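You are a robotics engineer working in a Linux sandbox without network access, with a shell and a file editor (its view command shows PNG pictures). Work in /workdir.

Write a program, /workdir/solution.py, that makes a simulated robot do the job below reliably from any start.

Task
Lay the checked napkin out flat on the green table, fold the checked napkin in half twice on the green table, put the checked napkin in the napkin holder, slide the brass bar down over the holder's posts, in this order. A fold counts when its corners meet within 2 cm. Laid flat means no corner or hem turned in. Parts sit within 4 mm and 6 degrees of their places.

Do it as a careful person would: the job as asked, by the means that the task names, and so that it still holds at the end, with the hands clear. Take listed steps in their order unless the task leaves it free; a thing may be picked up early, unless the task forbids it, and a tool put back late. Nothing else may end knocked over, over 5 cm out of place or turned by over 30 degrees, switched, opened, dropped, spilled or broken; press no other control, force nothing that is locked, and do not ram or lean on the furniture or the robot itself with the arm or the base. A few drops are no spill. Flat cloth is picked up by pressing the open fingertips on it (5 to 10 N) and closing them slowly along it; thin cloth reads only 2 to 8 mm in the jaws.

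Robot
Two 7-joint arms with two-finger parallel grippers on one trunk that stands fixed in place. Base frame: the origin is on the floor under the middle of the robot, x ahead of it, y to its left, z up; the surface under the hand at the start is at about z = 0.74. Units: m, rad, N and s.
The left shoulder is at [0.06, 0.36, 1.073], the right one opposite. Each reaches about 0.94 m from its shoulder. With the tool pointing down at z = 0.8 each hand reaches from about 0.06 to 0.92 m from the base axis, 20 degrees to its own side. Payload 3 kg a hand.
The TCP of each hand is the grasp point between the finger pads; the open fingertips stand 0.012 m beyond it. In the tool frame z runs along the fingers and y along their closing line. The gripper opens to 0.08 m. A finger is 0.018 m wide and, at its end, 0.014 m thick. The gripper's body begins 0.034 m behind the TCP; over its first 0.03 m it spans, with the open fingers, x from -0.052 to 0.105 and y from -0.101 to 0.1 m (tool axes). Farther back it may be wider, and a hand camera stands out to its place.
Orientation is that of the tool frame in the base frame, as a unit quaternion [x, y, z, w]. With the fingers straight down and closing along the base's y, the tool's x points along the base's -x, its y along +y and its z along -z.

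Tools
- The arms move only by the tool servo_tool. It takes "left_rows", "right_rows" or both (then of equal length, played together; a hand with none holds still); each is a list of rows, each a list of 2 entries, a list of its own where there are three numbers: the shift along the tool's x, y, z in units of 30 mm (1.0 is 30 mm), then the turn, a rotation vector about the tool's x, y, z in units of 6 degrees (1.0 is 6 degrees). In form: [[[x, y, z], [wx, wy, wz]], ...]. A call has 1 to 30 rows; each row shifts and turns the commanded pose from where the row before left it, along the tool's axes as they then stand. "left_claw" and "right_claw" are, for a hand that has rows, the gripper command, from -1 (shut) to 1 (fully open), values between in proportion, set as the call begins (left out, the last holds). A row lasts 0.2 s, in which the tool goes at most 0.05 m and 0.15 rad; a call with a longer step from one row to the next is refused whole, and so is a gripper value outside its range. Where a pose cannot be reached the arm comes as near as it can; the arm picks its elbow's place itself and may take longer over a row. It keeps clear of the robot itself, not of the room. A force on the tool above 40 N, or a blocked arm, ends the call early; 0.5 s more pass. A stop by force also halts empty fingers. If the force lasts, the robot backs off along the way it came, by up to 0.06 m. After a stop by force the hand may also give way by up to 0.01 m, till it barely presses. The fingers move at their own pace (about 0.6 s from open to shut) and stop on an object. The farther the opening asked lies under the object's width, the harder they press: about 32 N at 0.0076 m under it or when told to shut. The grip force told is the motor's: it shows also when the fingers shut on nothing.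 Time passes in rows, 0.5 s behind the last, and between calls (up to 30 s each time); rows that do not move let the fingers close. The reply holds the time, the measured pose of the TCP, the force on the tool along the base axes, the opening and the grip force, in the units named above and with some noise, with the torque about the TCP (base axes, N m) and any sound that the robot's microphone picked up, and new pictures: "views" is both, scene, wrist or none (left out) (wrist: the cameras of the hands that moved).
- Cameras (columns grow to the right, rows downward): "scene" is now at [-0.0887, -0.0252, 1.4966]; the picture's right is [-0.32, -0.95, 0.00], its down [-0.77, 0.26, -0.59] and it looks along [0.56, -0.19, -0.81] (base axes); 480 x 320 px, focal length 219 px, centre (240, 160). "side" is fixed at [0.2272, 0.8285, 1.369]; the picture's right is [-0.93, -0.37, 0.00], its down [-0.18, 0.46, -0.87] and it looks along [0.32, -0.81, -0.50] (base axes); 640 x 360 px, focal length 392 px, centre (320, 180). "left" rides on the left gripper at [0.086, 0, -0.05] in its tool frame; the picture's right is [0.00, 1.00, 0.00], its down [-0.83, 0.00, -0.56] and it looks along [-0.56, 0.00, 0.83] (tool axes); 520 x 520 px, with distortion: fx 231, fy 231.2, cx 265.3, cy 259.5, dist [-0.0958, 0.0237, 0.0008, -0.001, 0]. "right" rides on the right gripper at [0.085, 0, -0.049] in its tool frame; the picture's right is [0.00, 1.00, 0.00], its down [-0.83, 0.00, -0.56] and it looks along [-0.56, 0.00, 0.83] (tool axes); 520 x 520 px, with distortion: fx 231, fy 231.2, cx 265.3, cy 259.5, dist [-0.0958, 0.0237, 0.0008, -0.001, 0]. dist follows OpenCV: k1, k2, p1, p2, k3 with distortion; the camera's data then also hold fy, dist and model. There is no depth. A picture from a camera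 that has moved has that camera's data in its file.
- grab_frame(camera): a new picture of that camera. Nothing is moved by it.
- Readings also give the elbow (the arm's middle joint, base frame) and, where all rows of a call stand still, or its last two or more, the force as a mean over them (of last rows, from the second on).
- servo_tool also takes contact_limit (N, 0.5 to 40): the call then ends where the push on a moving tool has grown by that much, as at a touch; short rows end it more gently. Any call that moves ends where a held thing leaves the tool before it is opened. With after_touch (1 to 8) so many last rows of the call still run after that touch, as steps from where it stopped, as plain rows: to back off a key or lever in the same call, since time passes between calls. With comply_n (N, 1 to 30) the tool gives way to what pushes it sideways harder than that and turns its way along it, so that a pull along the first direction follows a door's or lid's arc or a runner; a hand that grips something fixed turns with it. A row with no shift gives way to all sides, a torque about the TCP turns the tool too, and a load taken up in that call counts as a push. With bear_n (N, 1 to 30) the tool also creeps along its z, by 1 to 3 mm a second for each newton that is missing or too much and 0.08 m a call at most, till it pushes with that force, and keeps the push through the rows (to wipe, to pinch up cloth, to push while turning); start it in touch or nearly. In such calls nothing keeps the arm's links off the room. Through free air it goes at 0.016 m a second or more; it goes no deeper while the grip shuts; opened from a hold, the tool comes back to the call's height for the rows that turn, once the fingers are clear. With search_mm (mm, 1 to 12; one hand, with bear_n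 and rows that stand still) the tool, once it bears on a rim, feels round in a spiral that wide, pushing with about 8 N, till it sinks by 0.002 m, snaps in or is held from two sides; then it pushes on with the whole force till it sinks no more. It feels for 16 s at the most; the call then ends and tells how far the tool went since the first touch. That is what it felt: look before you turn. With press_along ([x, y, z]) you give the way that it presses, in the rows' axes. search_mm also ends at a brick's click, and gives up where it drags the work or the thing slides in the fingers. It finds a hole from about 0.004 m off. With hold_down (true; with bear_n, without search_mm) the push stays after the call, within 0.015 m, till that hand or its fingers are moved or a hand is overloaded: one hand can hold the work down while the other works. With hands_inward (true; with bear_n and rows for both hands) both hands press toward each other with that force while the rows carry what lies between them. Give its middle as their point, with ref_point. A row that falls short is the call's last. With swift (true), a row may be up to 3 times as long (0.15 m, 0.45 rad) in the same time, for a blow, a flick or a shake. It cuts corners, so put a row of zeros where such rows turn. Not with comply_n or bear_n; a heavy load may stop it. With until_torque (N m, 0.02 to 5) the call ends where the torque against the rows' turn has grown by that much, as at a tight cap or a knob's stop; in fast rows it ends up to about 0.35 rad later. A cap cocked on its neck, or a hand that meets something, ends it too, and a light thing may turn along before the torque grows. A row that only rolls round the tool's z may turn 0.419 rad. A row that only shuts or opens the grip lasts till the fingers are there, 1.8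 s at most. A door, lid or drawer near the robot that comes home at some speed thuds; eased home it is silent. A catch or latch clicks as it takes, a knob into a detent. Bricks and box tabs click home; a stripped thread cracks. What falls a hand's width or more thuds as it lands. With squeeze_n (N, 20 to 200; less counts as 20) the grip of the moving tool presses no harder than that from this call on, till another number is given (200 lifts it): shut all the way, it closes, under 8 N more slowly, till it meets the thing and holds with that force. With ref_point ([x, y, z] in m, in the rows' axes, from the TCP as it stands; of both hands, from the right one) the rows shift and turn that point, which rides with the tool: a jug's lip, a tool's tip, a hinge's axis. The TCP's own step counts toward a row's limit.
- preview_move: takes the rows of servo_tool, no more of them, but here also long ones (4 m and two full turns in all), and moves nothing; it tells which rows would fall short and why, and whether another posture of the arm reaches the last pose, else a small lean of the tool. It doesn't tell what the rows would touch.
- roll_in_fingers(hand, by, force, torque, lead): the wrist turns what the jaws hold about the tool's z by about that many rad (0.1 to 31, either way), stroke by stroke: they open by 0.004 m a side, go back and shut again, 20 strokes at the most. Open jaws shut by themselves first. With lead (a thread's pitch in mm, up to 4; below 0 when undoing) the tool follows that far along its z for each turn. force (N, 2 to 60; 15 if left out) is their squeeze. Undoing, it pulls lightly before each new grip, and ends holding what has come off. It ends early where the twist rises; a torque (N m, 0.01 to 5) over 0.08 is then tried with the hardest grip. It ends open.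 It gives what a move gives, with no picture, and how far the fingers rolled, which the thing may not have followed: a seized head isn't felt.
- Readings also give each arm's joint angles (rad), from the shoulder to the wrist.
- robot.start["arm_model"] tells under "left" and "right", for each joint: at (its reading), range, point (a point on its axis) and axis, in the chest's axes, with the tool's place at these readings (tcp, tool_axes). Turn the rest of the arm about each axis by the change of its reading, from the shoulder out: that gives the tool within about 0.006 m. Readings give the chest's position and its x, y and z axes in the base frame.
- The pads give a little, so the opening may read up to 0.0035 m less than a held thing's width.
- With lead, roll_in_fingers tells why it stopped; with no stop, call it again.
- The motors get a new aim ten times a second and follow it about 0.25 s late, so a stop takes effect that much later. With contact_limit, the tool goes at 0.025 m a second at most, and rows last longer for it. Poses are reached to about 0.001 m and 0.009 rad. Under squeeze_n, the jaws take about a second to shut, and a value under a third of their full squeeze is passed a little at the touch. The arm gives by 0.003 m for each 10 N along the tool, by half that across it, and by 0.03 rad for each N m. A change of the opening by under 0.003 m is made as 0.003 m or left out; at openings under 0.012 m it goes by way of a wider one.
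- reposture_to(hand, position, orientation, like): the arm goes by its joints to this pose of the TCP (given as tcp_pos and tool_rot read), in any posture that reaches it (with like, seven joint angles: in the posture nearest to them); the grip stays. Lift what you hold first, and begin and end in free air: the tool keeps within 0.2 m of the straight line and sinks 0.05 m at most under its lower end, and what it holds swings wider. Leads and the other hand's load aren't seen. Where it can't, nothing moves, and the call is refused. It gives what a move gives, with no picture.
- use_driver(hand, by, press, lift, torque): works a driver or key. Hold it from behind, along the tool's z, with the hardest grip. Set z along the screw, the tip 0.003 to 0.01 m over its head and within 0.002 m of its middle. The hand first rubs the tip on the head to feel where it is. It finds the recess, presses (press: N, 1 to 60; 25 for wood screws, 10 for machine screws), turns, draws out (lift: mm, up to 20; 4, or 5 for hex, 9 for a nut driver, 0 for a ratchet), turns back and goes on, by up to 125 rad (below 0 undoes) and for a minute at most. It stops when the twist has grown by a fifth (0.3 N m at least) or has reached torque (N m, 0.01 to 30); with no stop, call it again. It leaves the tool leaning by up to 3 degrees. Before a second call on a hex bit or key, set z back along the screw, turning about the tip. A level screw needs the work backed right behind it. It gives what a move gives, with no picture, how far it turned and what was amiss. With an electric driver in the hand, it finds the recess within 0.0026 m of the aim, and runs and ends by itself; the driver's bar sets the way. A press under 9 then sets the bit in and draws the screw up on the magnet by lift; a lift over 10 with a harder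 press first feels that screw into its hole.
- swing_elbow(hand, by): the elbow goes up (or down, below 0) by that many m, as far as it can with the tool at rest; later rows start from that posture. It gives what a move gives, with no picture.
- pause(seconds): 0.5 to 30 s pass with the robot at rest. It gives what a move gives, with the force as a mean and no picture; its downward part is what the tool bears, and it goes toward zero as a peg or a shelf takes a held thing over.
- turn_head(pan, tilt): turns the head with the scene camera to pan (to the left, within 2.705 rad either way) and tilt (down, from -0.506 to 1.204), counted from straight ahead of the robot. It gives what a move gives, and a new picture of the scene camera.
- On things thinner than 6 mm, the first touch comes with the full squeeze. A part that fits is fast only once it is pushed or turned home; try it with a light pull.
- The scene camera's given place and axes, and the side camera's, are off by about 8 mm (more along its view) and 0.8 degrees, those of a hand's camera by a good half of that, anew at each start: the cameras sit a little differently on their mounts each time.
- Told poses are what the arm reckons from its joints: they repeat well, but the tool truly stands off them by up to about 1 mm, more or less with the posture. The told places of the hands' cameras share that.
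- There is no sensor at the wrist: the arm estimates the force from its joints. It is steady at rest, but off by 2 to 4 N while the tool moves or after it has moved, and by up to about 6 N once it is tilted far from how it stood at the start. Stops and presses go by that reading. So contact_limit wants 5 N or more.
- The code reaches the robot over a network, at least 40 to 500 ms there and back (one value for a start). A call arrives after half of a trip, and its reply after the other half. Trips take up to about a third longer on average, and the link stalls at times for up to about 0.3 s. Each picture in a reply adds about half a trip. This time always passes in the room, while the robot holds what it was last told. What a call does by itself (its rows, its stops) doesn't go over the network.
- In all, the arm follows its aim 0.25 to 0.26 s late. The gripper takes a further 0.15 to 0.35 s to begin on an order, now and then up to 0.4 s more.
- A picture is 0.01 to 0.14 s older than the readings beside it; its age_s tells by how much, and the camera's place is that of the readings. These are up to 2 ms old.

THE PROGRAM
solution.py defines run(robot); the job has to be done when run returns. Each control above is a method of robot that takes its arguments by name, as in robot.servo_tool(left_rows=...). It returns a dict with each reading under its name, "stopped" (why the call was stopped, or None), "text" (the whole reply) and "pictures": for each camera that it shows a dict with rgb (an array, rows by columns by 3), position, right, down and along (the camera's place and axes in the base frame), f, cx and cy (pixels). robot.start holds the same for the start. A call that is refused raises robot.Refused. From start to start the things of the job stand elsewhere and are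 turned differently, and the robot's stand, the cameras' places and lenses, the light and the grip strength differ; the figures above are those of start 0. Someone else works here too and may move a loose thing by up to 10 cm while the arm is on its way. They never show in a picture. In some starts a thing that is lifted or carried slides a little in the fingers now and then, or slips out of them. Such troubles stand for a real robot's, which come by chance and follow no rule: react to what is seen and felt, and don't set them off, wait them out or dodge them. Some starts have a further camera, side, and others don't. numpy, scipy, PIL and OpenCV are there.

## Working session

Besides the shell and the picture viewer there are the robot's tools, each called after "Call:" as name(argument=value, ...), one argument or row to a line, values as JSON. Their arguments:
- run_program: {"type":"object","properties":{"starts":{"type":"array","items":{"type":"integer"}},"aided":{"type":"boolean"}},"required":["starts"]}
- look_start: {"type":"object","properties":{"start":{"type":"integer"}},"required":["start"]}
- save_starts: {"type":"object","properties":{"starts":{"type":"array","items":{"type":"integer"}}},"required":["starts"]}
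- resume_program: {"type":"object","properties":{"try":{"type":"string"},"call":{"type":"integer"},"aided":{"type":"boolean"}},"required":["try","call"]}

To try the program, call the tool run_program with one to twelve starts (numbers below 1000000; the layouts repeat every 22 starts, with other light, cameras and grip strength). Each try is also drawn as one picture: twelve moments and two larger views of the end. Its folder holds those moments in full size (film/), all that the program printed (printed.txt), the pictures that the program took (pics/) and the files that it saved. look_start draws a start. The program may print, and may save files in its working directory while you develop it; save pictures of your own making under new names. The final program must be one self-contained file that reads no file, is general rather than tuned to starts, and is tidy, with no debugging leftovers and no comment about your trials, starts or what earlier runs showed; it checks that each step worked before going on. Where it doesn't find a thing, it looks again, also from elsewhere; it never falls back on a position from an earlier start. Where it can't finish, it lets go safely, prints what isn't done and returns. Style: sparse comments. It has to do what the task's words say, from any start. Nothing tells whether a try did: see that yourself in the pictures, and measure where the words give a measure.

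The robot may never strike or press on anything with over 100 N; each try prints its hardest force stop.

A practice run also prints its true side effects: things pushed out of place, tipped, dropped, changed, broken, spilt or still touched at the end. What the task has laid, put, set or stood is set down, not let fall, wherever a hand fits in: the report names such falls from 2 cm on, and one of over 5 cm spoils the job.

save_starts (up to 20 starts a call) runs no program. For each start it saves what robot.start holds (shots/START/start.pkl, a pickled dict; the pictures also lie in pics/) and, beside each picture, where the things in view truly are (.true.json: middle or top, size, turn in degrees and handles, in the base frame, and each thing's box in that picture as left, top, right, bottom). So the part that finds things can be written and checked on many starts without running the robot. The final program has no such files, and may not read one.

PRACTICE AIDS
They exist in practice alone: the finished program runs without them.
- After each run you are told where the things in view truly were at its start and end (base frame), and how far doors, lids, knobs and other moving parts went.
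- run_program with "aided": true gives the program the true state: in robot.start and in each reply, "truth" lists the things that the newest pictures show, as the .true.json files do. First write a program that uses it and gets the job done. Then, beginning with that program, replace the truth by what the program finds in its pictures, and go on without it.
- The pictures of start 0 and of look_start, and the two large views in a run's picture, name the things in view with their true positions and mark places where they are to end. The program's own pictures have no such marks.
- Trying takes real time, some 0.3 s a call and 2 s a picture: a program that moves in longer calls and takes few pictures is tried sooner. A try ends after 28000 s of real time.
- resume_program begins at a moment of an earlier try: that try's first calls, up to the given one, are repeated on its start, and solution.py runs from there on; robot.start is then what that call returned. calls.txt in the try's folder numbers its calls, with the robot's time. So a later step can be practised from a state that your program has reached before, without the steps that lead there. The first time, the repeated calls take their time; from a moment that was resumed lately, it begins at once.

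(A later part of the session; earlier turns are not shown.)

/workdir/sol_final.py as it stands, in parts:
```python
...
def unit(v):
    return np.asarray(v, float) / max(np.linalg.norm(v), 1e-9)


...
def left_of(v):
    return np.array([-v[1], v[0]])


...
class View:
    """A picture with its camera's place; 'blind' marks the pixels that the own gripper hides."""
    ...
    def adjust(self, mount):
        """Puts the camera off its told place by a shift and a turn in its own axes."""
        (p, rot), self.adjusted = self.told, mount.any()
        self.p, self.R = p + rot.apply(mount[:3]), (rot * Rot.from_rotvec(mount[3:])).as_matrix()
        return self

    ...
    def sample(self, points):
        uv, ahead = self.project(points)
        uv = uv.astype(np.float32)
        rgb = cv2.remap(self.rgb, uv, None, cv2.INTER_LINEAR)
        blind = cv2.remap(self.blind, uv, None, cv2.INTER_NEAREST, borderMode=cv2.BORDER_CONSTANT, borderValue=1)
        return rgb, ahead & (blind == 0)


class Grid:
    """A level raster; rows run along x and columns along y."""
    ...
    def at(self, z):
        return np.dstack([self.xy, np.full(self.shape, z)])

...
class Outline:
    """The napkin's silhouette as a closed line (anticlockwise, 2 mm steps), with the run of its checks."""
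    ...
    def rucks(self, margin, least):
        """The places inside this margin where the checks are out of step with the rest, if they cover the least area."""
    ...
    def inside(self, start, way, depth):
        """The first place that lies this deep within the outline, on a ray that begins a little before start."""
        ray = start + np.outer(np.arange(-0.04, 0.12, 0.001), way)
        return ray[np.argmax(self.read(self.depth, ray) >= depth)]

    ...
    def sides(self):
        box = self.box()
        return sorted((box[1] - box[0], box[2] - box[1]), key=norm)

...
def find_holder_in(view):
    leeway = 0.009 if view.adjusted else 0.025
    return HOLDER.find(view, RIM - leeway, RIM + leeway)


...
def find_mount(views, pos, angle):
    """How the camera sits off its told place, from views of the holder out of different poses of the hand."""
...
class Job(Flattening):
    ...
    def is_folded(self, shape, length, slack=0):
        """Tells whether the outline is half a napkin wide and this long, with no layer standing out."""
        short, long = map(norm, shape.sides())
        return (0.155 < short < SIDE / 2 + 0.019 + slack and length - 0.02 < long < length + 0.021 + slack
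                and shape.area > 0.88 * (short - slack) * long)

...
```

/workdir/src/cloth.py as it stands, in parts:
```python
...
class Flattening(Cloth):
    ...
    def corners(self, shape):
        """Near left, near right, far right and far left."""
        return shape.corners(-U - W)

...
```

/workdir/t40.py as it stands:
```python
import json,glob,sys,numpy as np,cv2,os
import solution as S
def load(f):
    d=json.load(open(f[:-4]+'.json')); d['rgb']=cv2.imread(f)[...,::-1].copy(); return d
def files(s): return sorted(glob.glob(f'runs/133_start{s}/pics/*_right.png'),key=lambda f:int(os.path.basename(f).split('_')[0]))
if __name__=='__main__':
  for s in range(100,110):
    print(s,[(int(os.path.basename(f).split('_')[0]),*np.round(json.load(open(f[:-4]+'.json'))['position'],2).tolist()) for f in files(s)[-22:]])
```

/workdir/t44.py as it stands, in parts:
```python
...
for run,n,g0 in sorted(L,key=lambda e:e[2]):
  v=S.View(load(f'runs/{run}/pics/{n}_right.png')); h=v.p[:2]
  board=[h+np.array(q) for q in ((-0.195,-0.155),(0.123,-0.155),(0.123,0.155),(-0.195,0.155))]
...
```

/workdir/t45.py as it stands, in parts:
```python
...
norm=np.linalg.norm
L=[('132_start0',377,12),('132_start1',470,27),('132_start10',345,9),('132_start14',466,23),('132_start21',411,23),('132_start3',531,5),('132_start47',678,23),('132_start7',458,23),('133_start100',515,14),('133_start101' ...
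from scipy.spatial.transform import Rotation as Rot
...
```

View /workdir/s139.png

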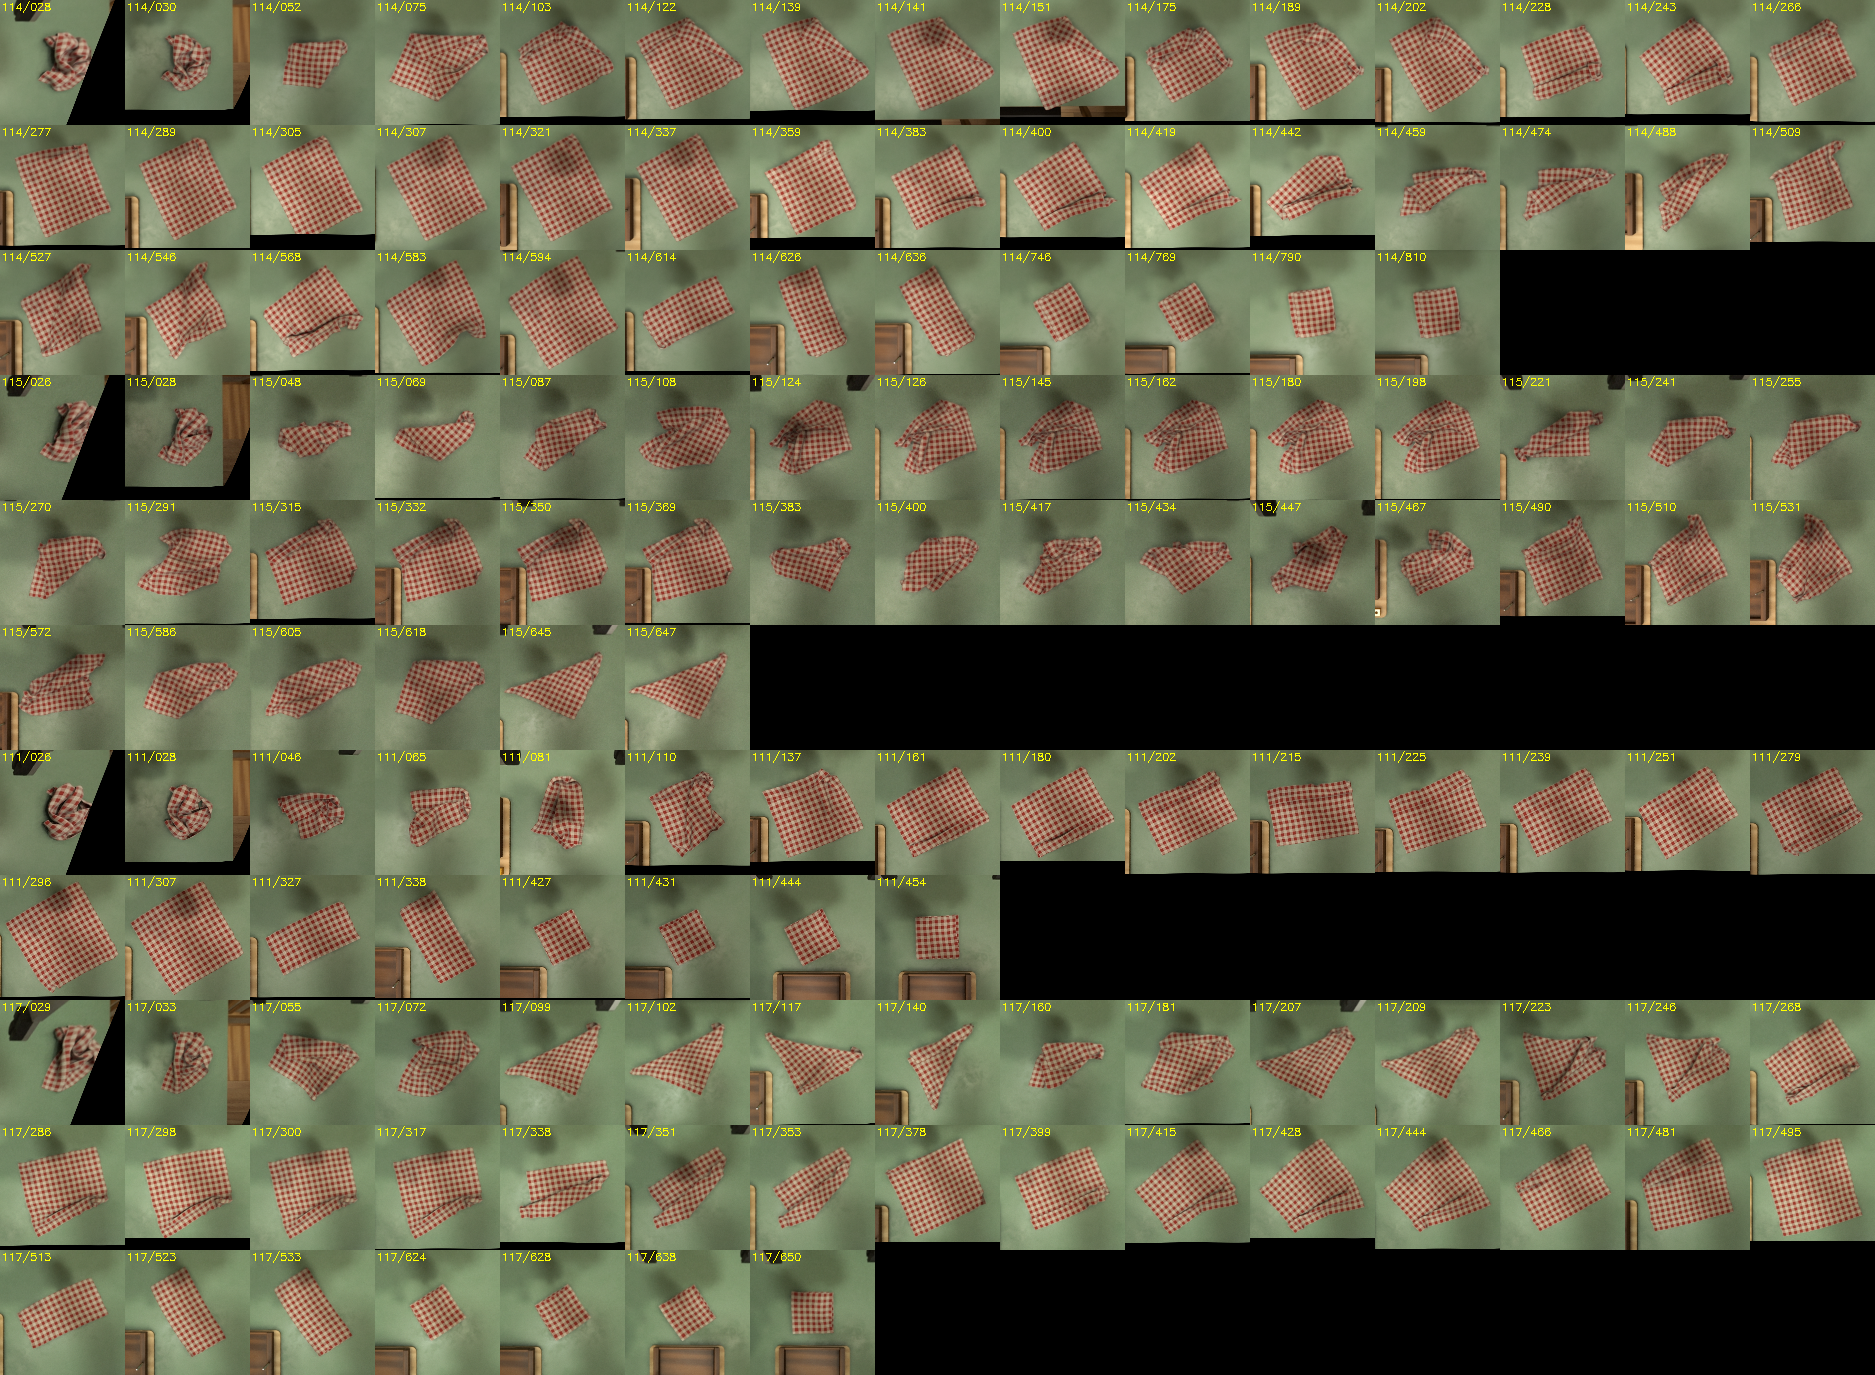

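View /workdir/s138.png

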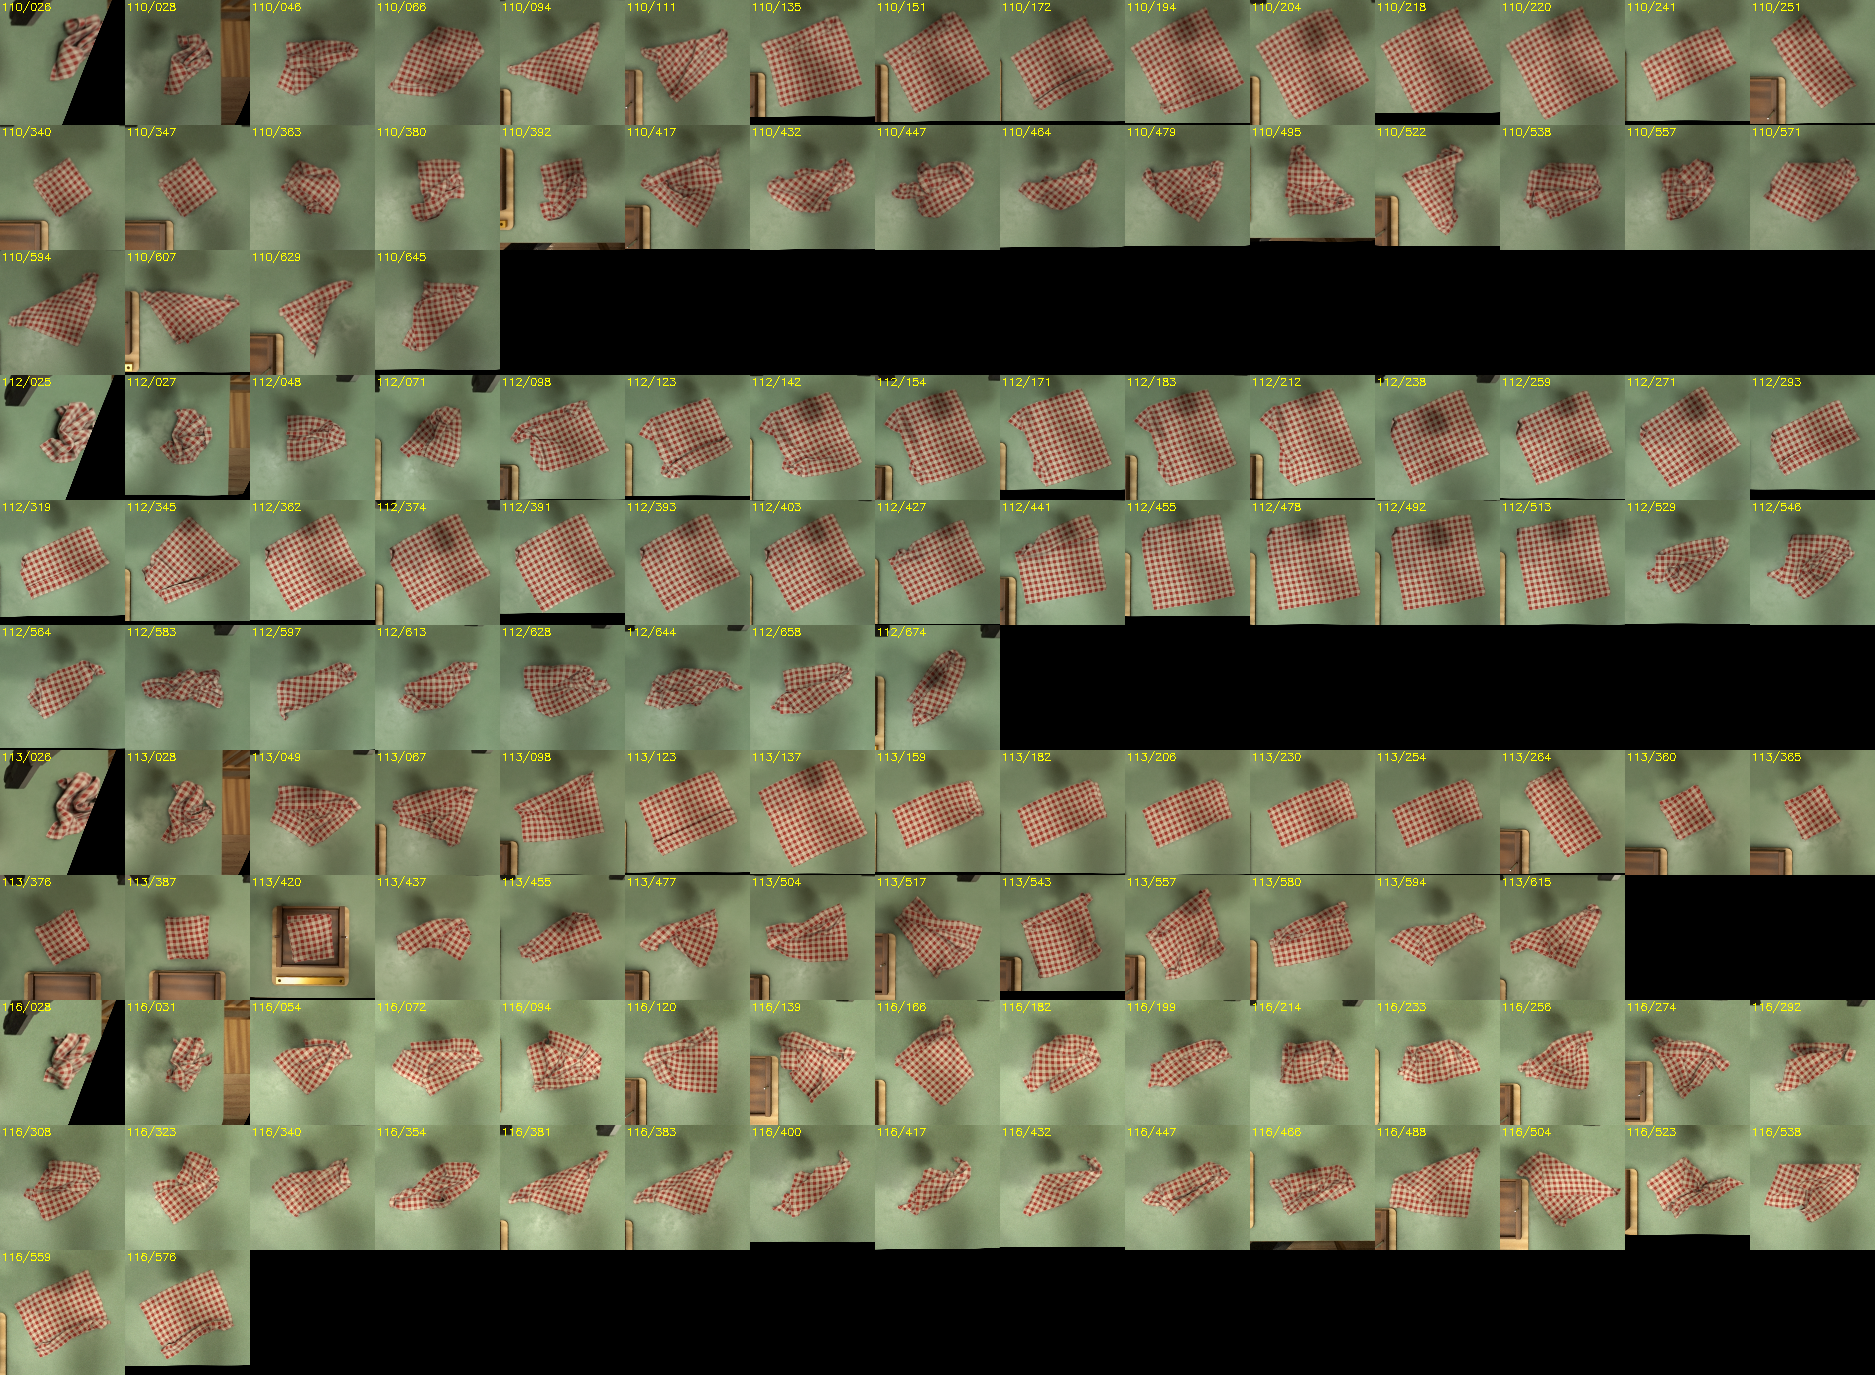

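```bash
cd /workdir; cat > t47.py <<'E'
from t40 import *
norm=np.linalg.norm
B=[(0,0),(0.01,0),(0.01,0.01),(0,0.01)]
ims=[]
for run,n,sh in (('134_start110',340,1.095),('134_start114',746,1.037),('134_start114',810,1.037),('134_start113',360,1.046),('134_start111',427,1.06),('134_start117',624,.992),('133_start101',541,1.094),('133_start108',1479,1.069),('133_start100',463,1.045),('133_start104',920,.989),('133_start105',368,.984),('133_start106',1088,.976),('133_start107',798,1.046),('133_start109',454,.975)):
    v=S.View(load(f'runs/{run}/pics/{n}_right.png')); o=S.Outline(v,v.p[:2],0.742,B); j=S.Job.__new__(S.Job)
    near,_,_,far=j.corners(o); al=S.unit(far-near)
    a,b=(o.inside(p-0.02*S.left_of(al),w,0) for p,w in ((near,al),(far,-al)))
    s=np.array(list(map(norm,o.sides())))
    print(run,n,'open %.1f scaled %.1f'%(1000*norm(b-a),1000*norm(b-a)/sh**.5),'sides',np.round(1000*s),np.round(1000*s/sh**.5),'folded',j.is_folded(o,S.SIDE/2),'rucks',len(o.rucks(.018,0)))
    if run.startswith('134') and len(ims)<4:
        g=S.Grid(o.centre,0.27,0.27/400); im=cv2.resize(v.sample(g.at(0.742))[0][::-1,::-1,::-1].clip(0,255).astype(np.uint8).copy(),(400,400)); cv2.putText(im,f'{run}/{n}',(4,14),0,0.5,(0,255,255),1); ims.append(im)
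f=[f for f in sorted(glob.glob('runs/134_start113/pics/41*_right.png')+glob.glob('runs/134_start113/pics/40*_right.png'))][0]
v=S.View(load(f)); g=S.Grid(v.p[:2],0.27,0.27/400); im=cv2.resize(v.sample(g.at(0.758))[0][::-1,::-1,::-1].clip(0,255).astype(np.uint8).copy(),(400,400)); cv2.putText(im,f[5:],(4,14),0,0.5,(0,255,255),1); ims.append(im)
for n in (860,875,887):
    im=cv2.resize(cv2.imread(f'runs/133_start107/pics/{n}_right.png'),(400,400)); cv2.putText(im,f'107/{n}',(4,14),0,0.5,(0,255,255),1); ims.append(im)
cv2.imwrite('s140.png',np.vstack([np.hstack(ims[:4]),np.hstack(ims[4:8])]))
E
timeout 60 python3 t47.py; python3 - <<'E'
import numpy as np, itertools
for k,c in {111:[[0.515, 0.015, 0.768], [0.508, 0.009, 0.772], [0.509, 0.005, 0.757], [0.512, 0.009, 0.757]],117:[[0.515, 0.059, 0.765], [0.517, 0.058, 0.764], [0.514, 0.056, 0.758], [0.512, 0.055, 0.757]],114:[[0.768, -0.171, 0.744], [0.765, -0.181, 0.741], [0.8, -0.185, 0.751], [0.802, -0.164, 0.741]]}.items():
    c=np.array(c); print(k, max(round(1000*np.linalg.norm(c[i]-c[j])) for i,j in itertools.combinations(range(4),2)))
E
```

```text
134_start110 340 open 183.1 scaled 174.9 sides [185. 185.] [177. 177.] folded False rucks 0
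134_start114 746 open 192.4 scaled 188.9 sides [177. 196.] [174. 192.] folded False rucks 260
134_start114 810 open 192.3 scaled 188.8 sides [178. 194.] [174. 190.] folded False rucks 183
134_start113 360 open 176.6 scaled 172.7 sides [180. 181.] [176. 177.] folded True rucks 32
134_start111 427 open 175.5 scaled 170.5 sides [177. 178.] [172. 173.] folded True rucks 20
134_start117 624 open 168.1 scaled 168.8 sides [172. 173.] [173. 174.] folded True rucks 0
133_start101 541 open 177.9 scaled 170.1 sides [179. 182.] [171. 174.] folded True rucks 0
133_start108 1479 open 180.5 scaled 174.6 sides [181. 182.] [176. 176.] folded True rucks 0
133_start100 463 open 174.8 scaled 171.0 sides [176. 176.] [172. 172.] folded True rucks 17
133_start104 920 open 169.3 scaled 170.2 sides [172. 173.] [173. 174.] folded True rucks 0
133_start105 368 open 167.8 scaled 169.2 sides [174. 175.] [175. 177.] folded True rucks 0
133_start106 1088 open 174.3 scaled 176.4 sides [174. 174.] [176. 176.] folded True rucks 90
133_start107 798 open 181.0 scaled 177.0 sides [176. 182.] [172. 178.] folded True rucks 0
133_start109 454 open 172.1 scaled 174.3 sides [173. 174.] [176. 176.] folded True rucks 0
111 16
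117 9
114 41
```

View /workdir/s140.png

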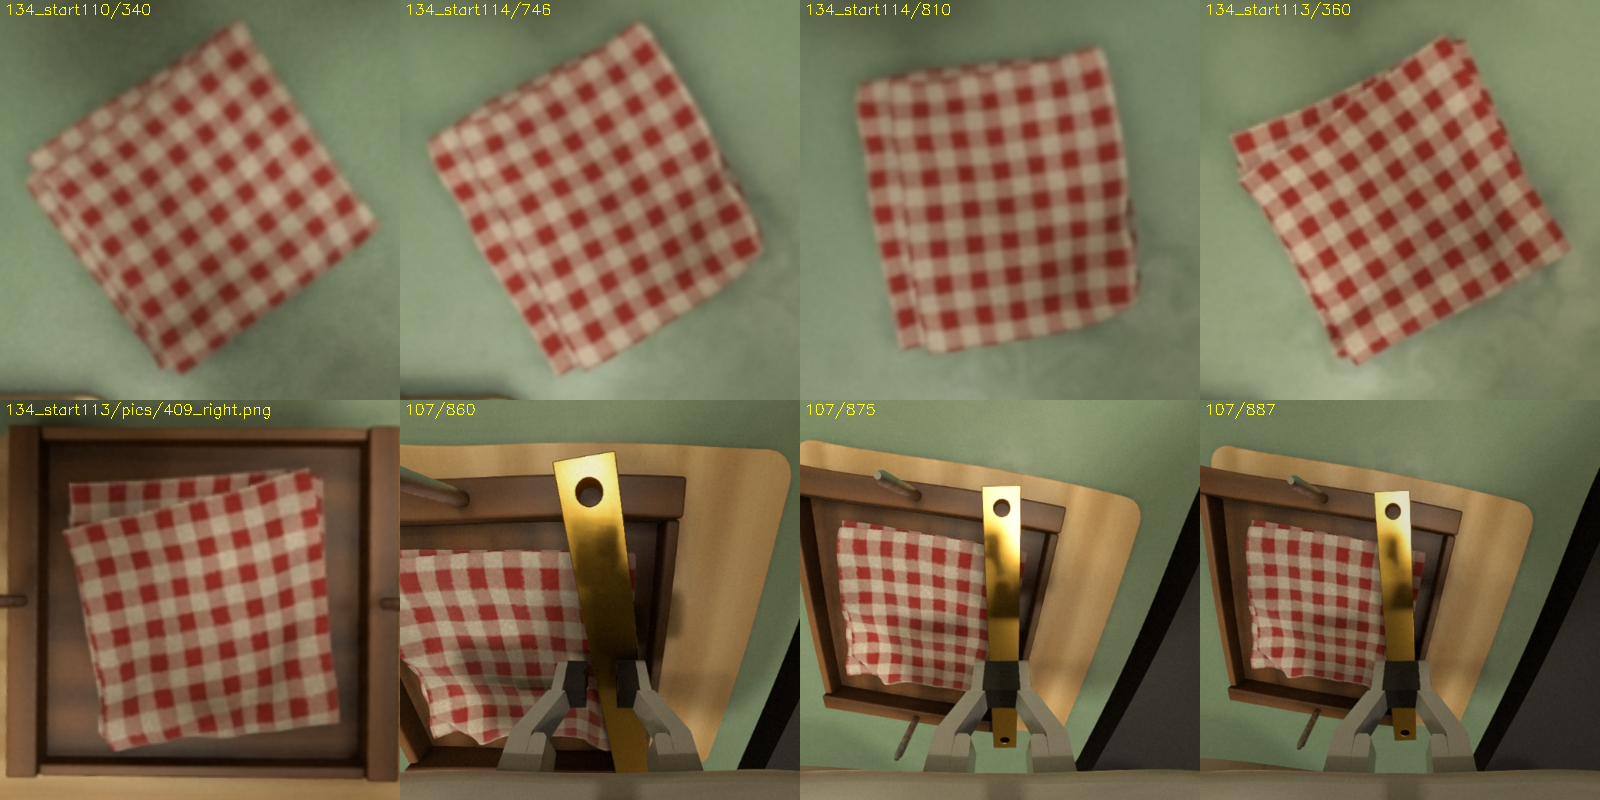

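View /workdir/runs/134_start115/film.png

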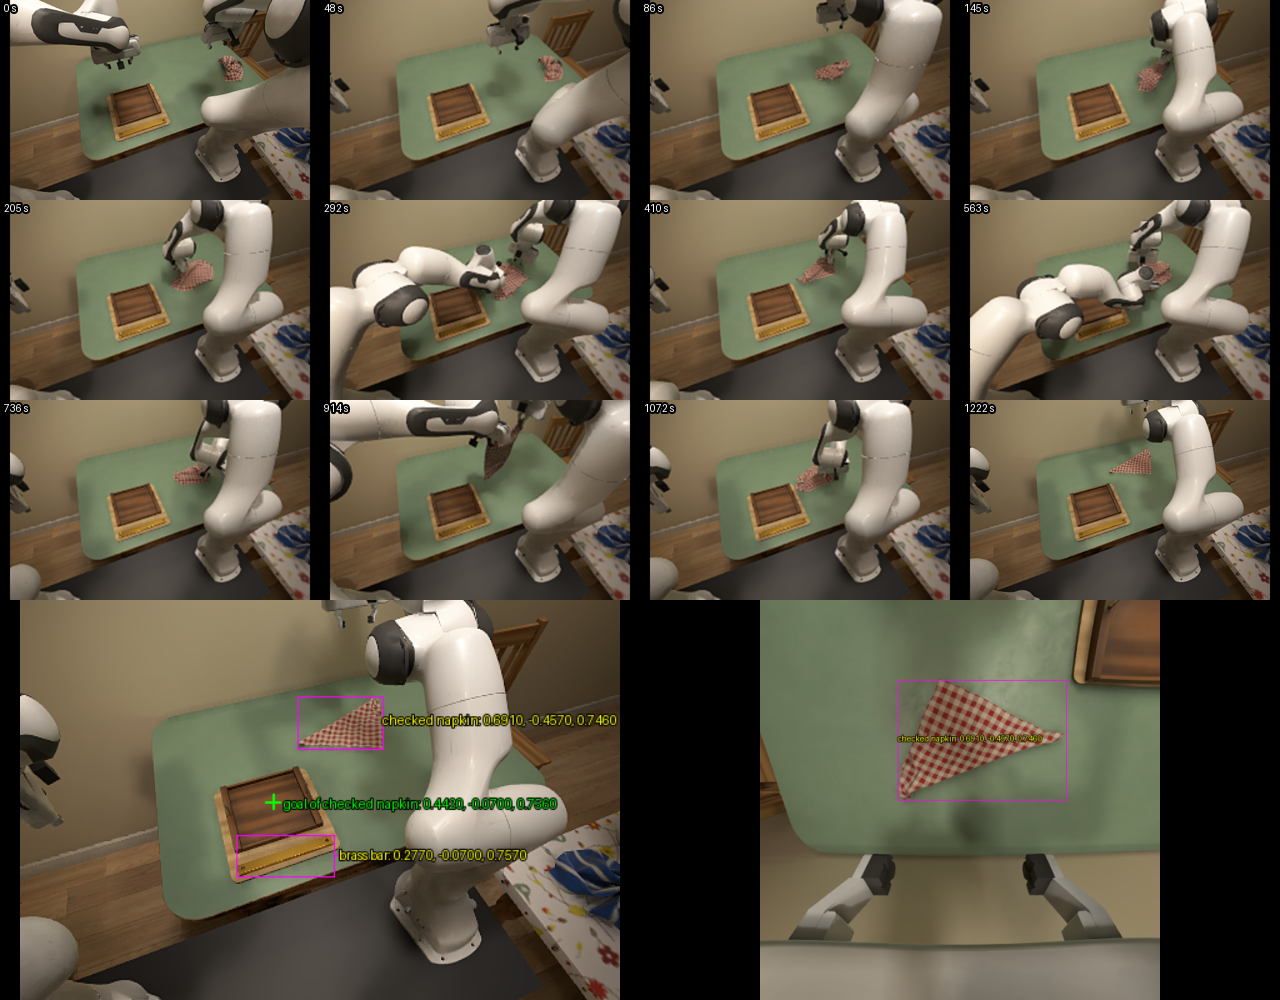

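```bash
cd /workdir; cat > t48.py <<'E'
from t40 import *
norm=np.linalg.norm
B=[(0,0),(0.01,0),(0.01,0.01),(0,0.01)]
D={'a':(('134_start110',220,340),('133_start101',414,541),('133_start107',602,798),('134_start117',495,624)),'b':(('133_start108',1323,1479),('133_start106',958,1088),('134_start111',307,427),('133_start109',236,454))}
for run,fl,n in D[sys.argv[1]]:
    fs=sorted(glob.glob(f'runs/{run}/pics/*_right.png'),key=lambda f:int(os.path.basename(f).split('_')[0]))[1:14]
    V=[S.View(load(f)) for f in fs]; k=next(i for i,v in enumerate(V) if abs(v.p[2]-1.08)<0.008)
    mount=S.find_mount(V[k:k+4],*S.find_holder_in(V[k-1]))
    O=[]
    for m in (fl,n):
        v=S.View(load(f'runs/{run}/pics/{m}_right.png')).adjust(mount); O.append(S.Outline(v,v.p[:2],0.742,B))
    o=O[1]; j=S.Job.__new__(S.Job); near,_,_,far=j.corners(o); al=S.unit(far-near)
    a,b=(o.inside(p-0.02*S.left_of(al),w,0) for p,w in ((near,al),(far,-al)))
    print(run,'flat share %.3f'%O[0].share,'open %.1f'%(1000*norm(b-a)),np.round(1000*np.array(list(map(norm,o.sides())))),flush=True)
E
(timeout 90 python3 t48.py a > a.out 2>&1 & timeout 90 python3 t48.py b > b.out 2>&1; wait); cat a.out b.out; cmp solution.py sol_final.py; diff runs/134_start111/solution.py solution.py; grep -n -E "open\(|truth|#dev|pickle" solution.py
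```

```text
134_start110 flat share 1.037 open 177.4 [180. 180.]
133_start101 flat share 1.040 open 173.2 [174. 177.]
133_start107 flat share 1.010 open 178.1 [173. 179.]
134_start117 flat share 1.025 open 171.3 [175. 176.]
133_start108 flat share 1.022 open 176.7 [177. 177.]
133_start106 flat share 1.021 open 177.4 [178. 179.]
134_start111 flat share 1.033 open 174.6 [175. 176.]
133_start109 flat share 1.005 open 176.0 [176. 177.]
785c785
< PATIENCE = 1950
---
> PATIENCE = 21600
```

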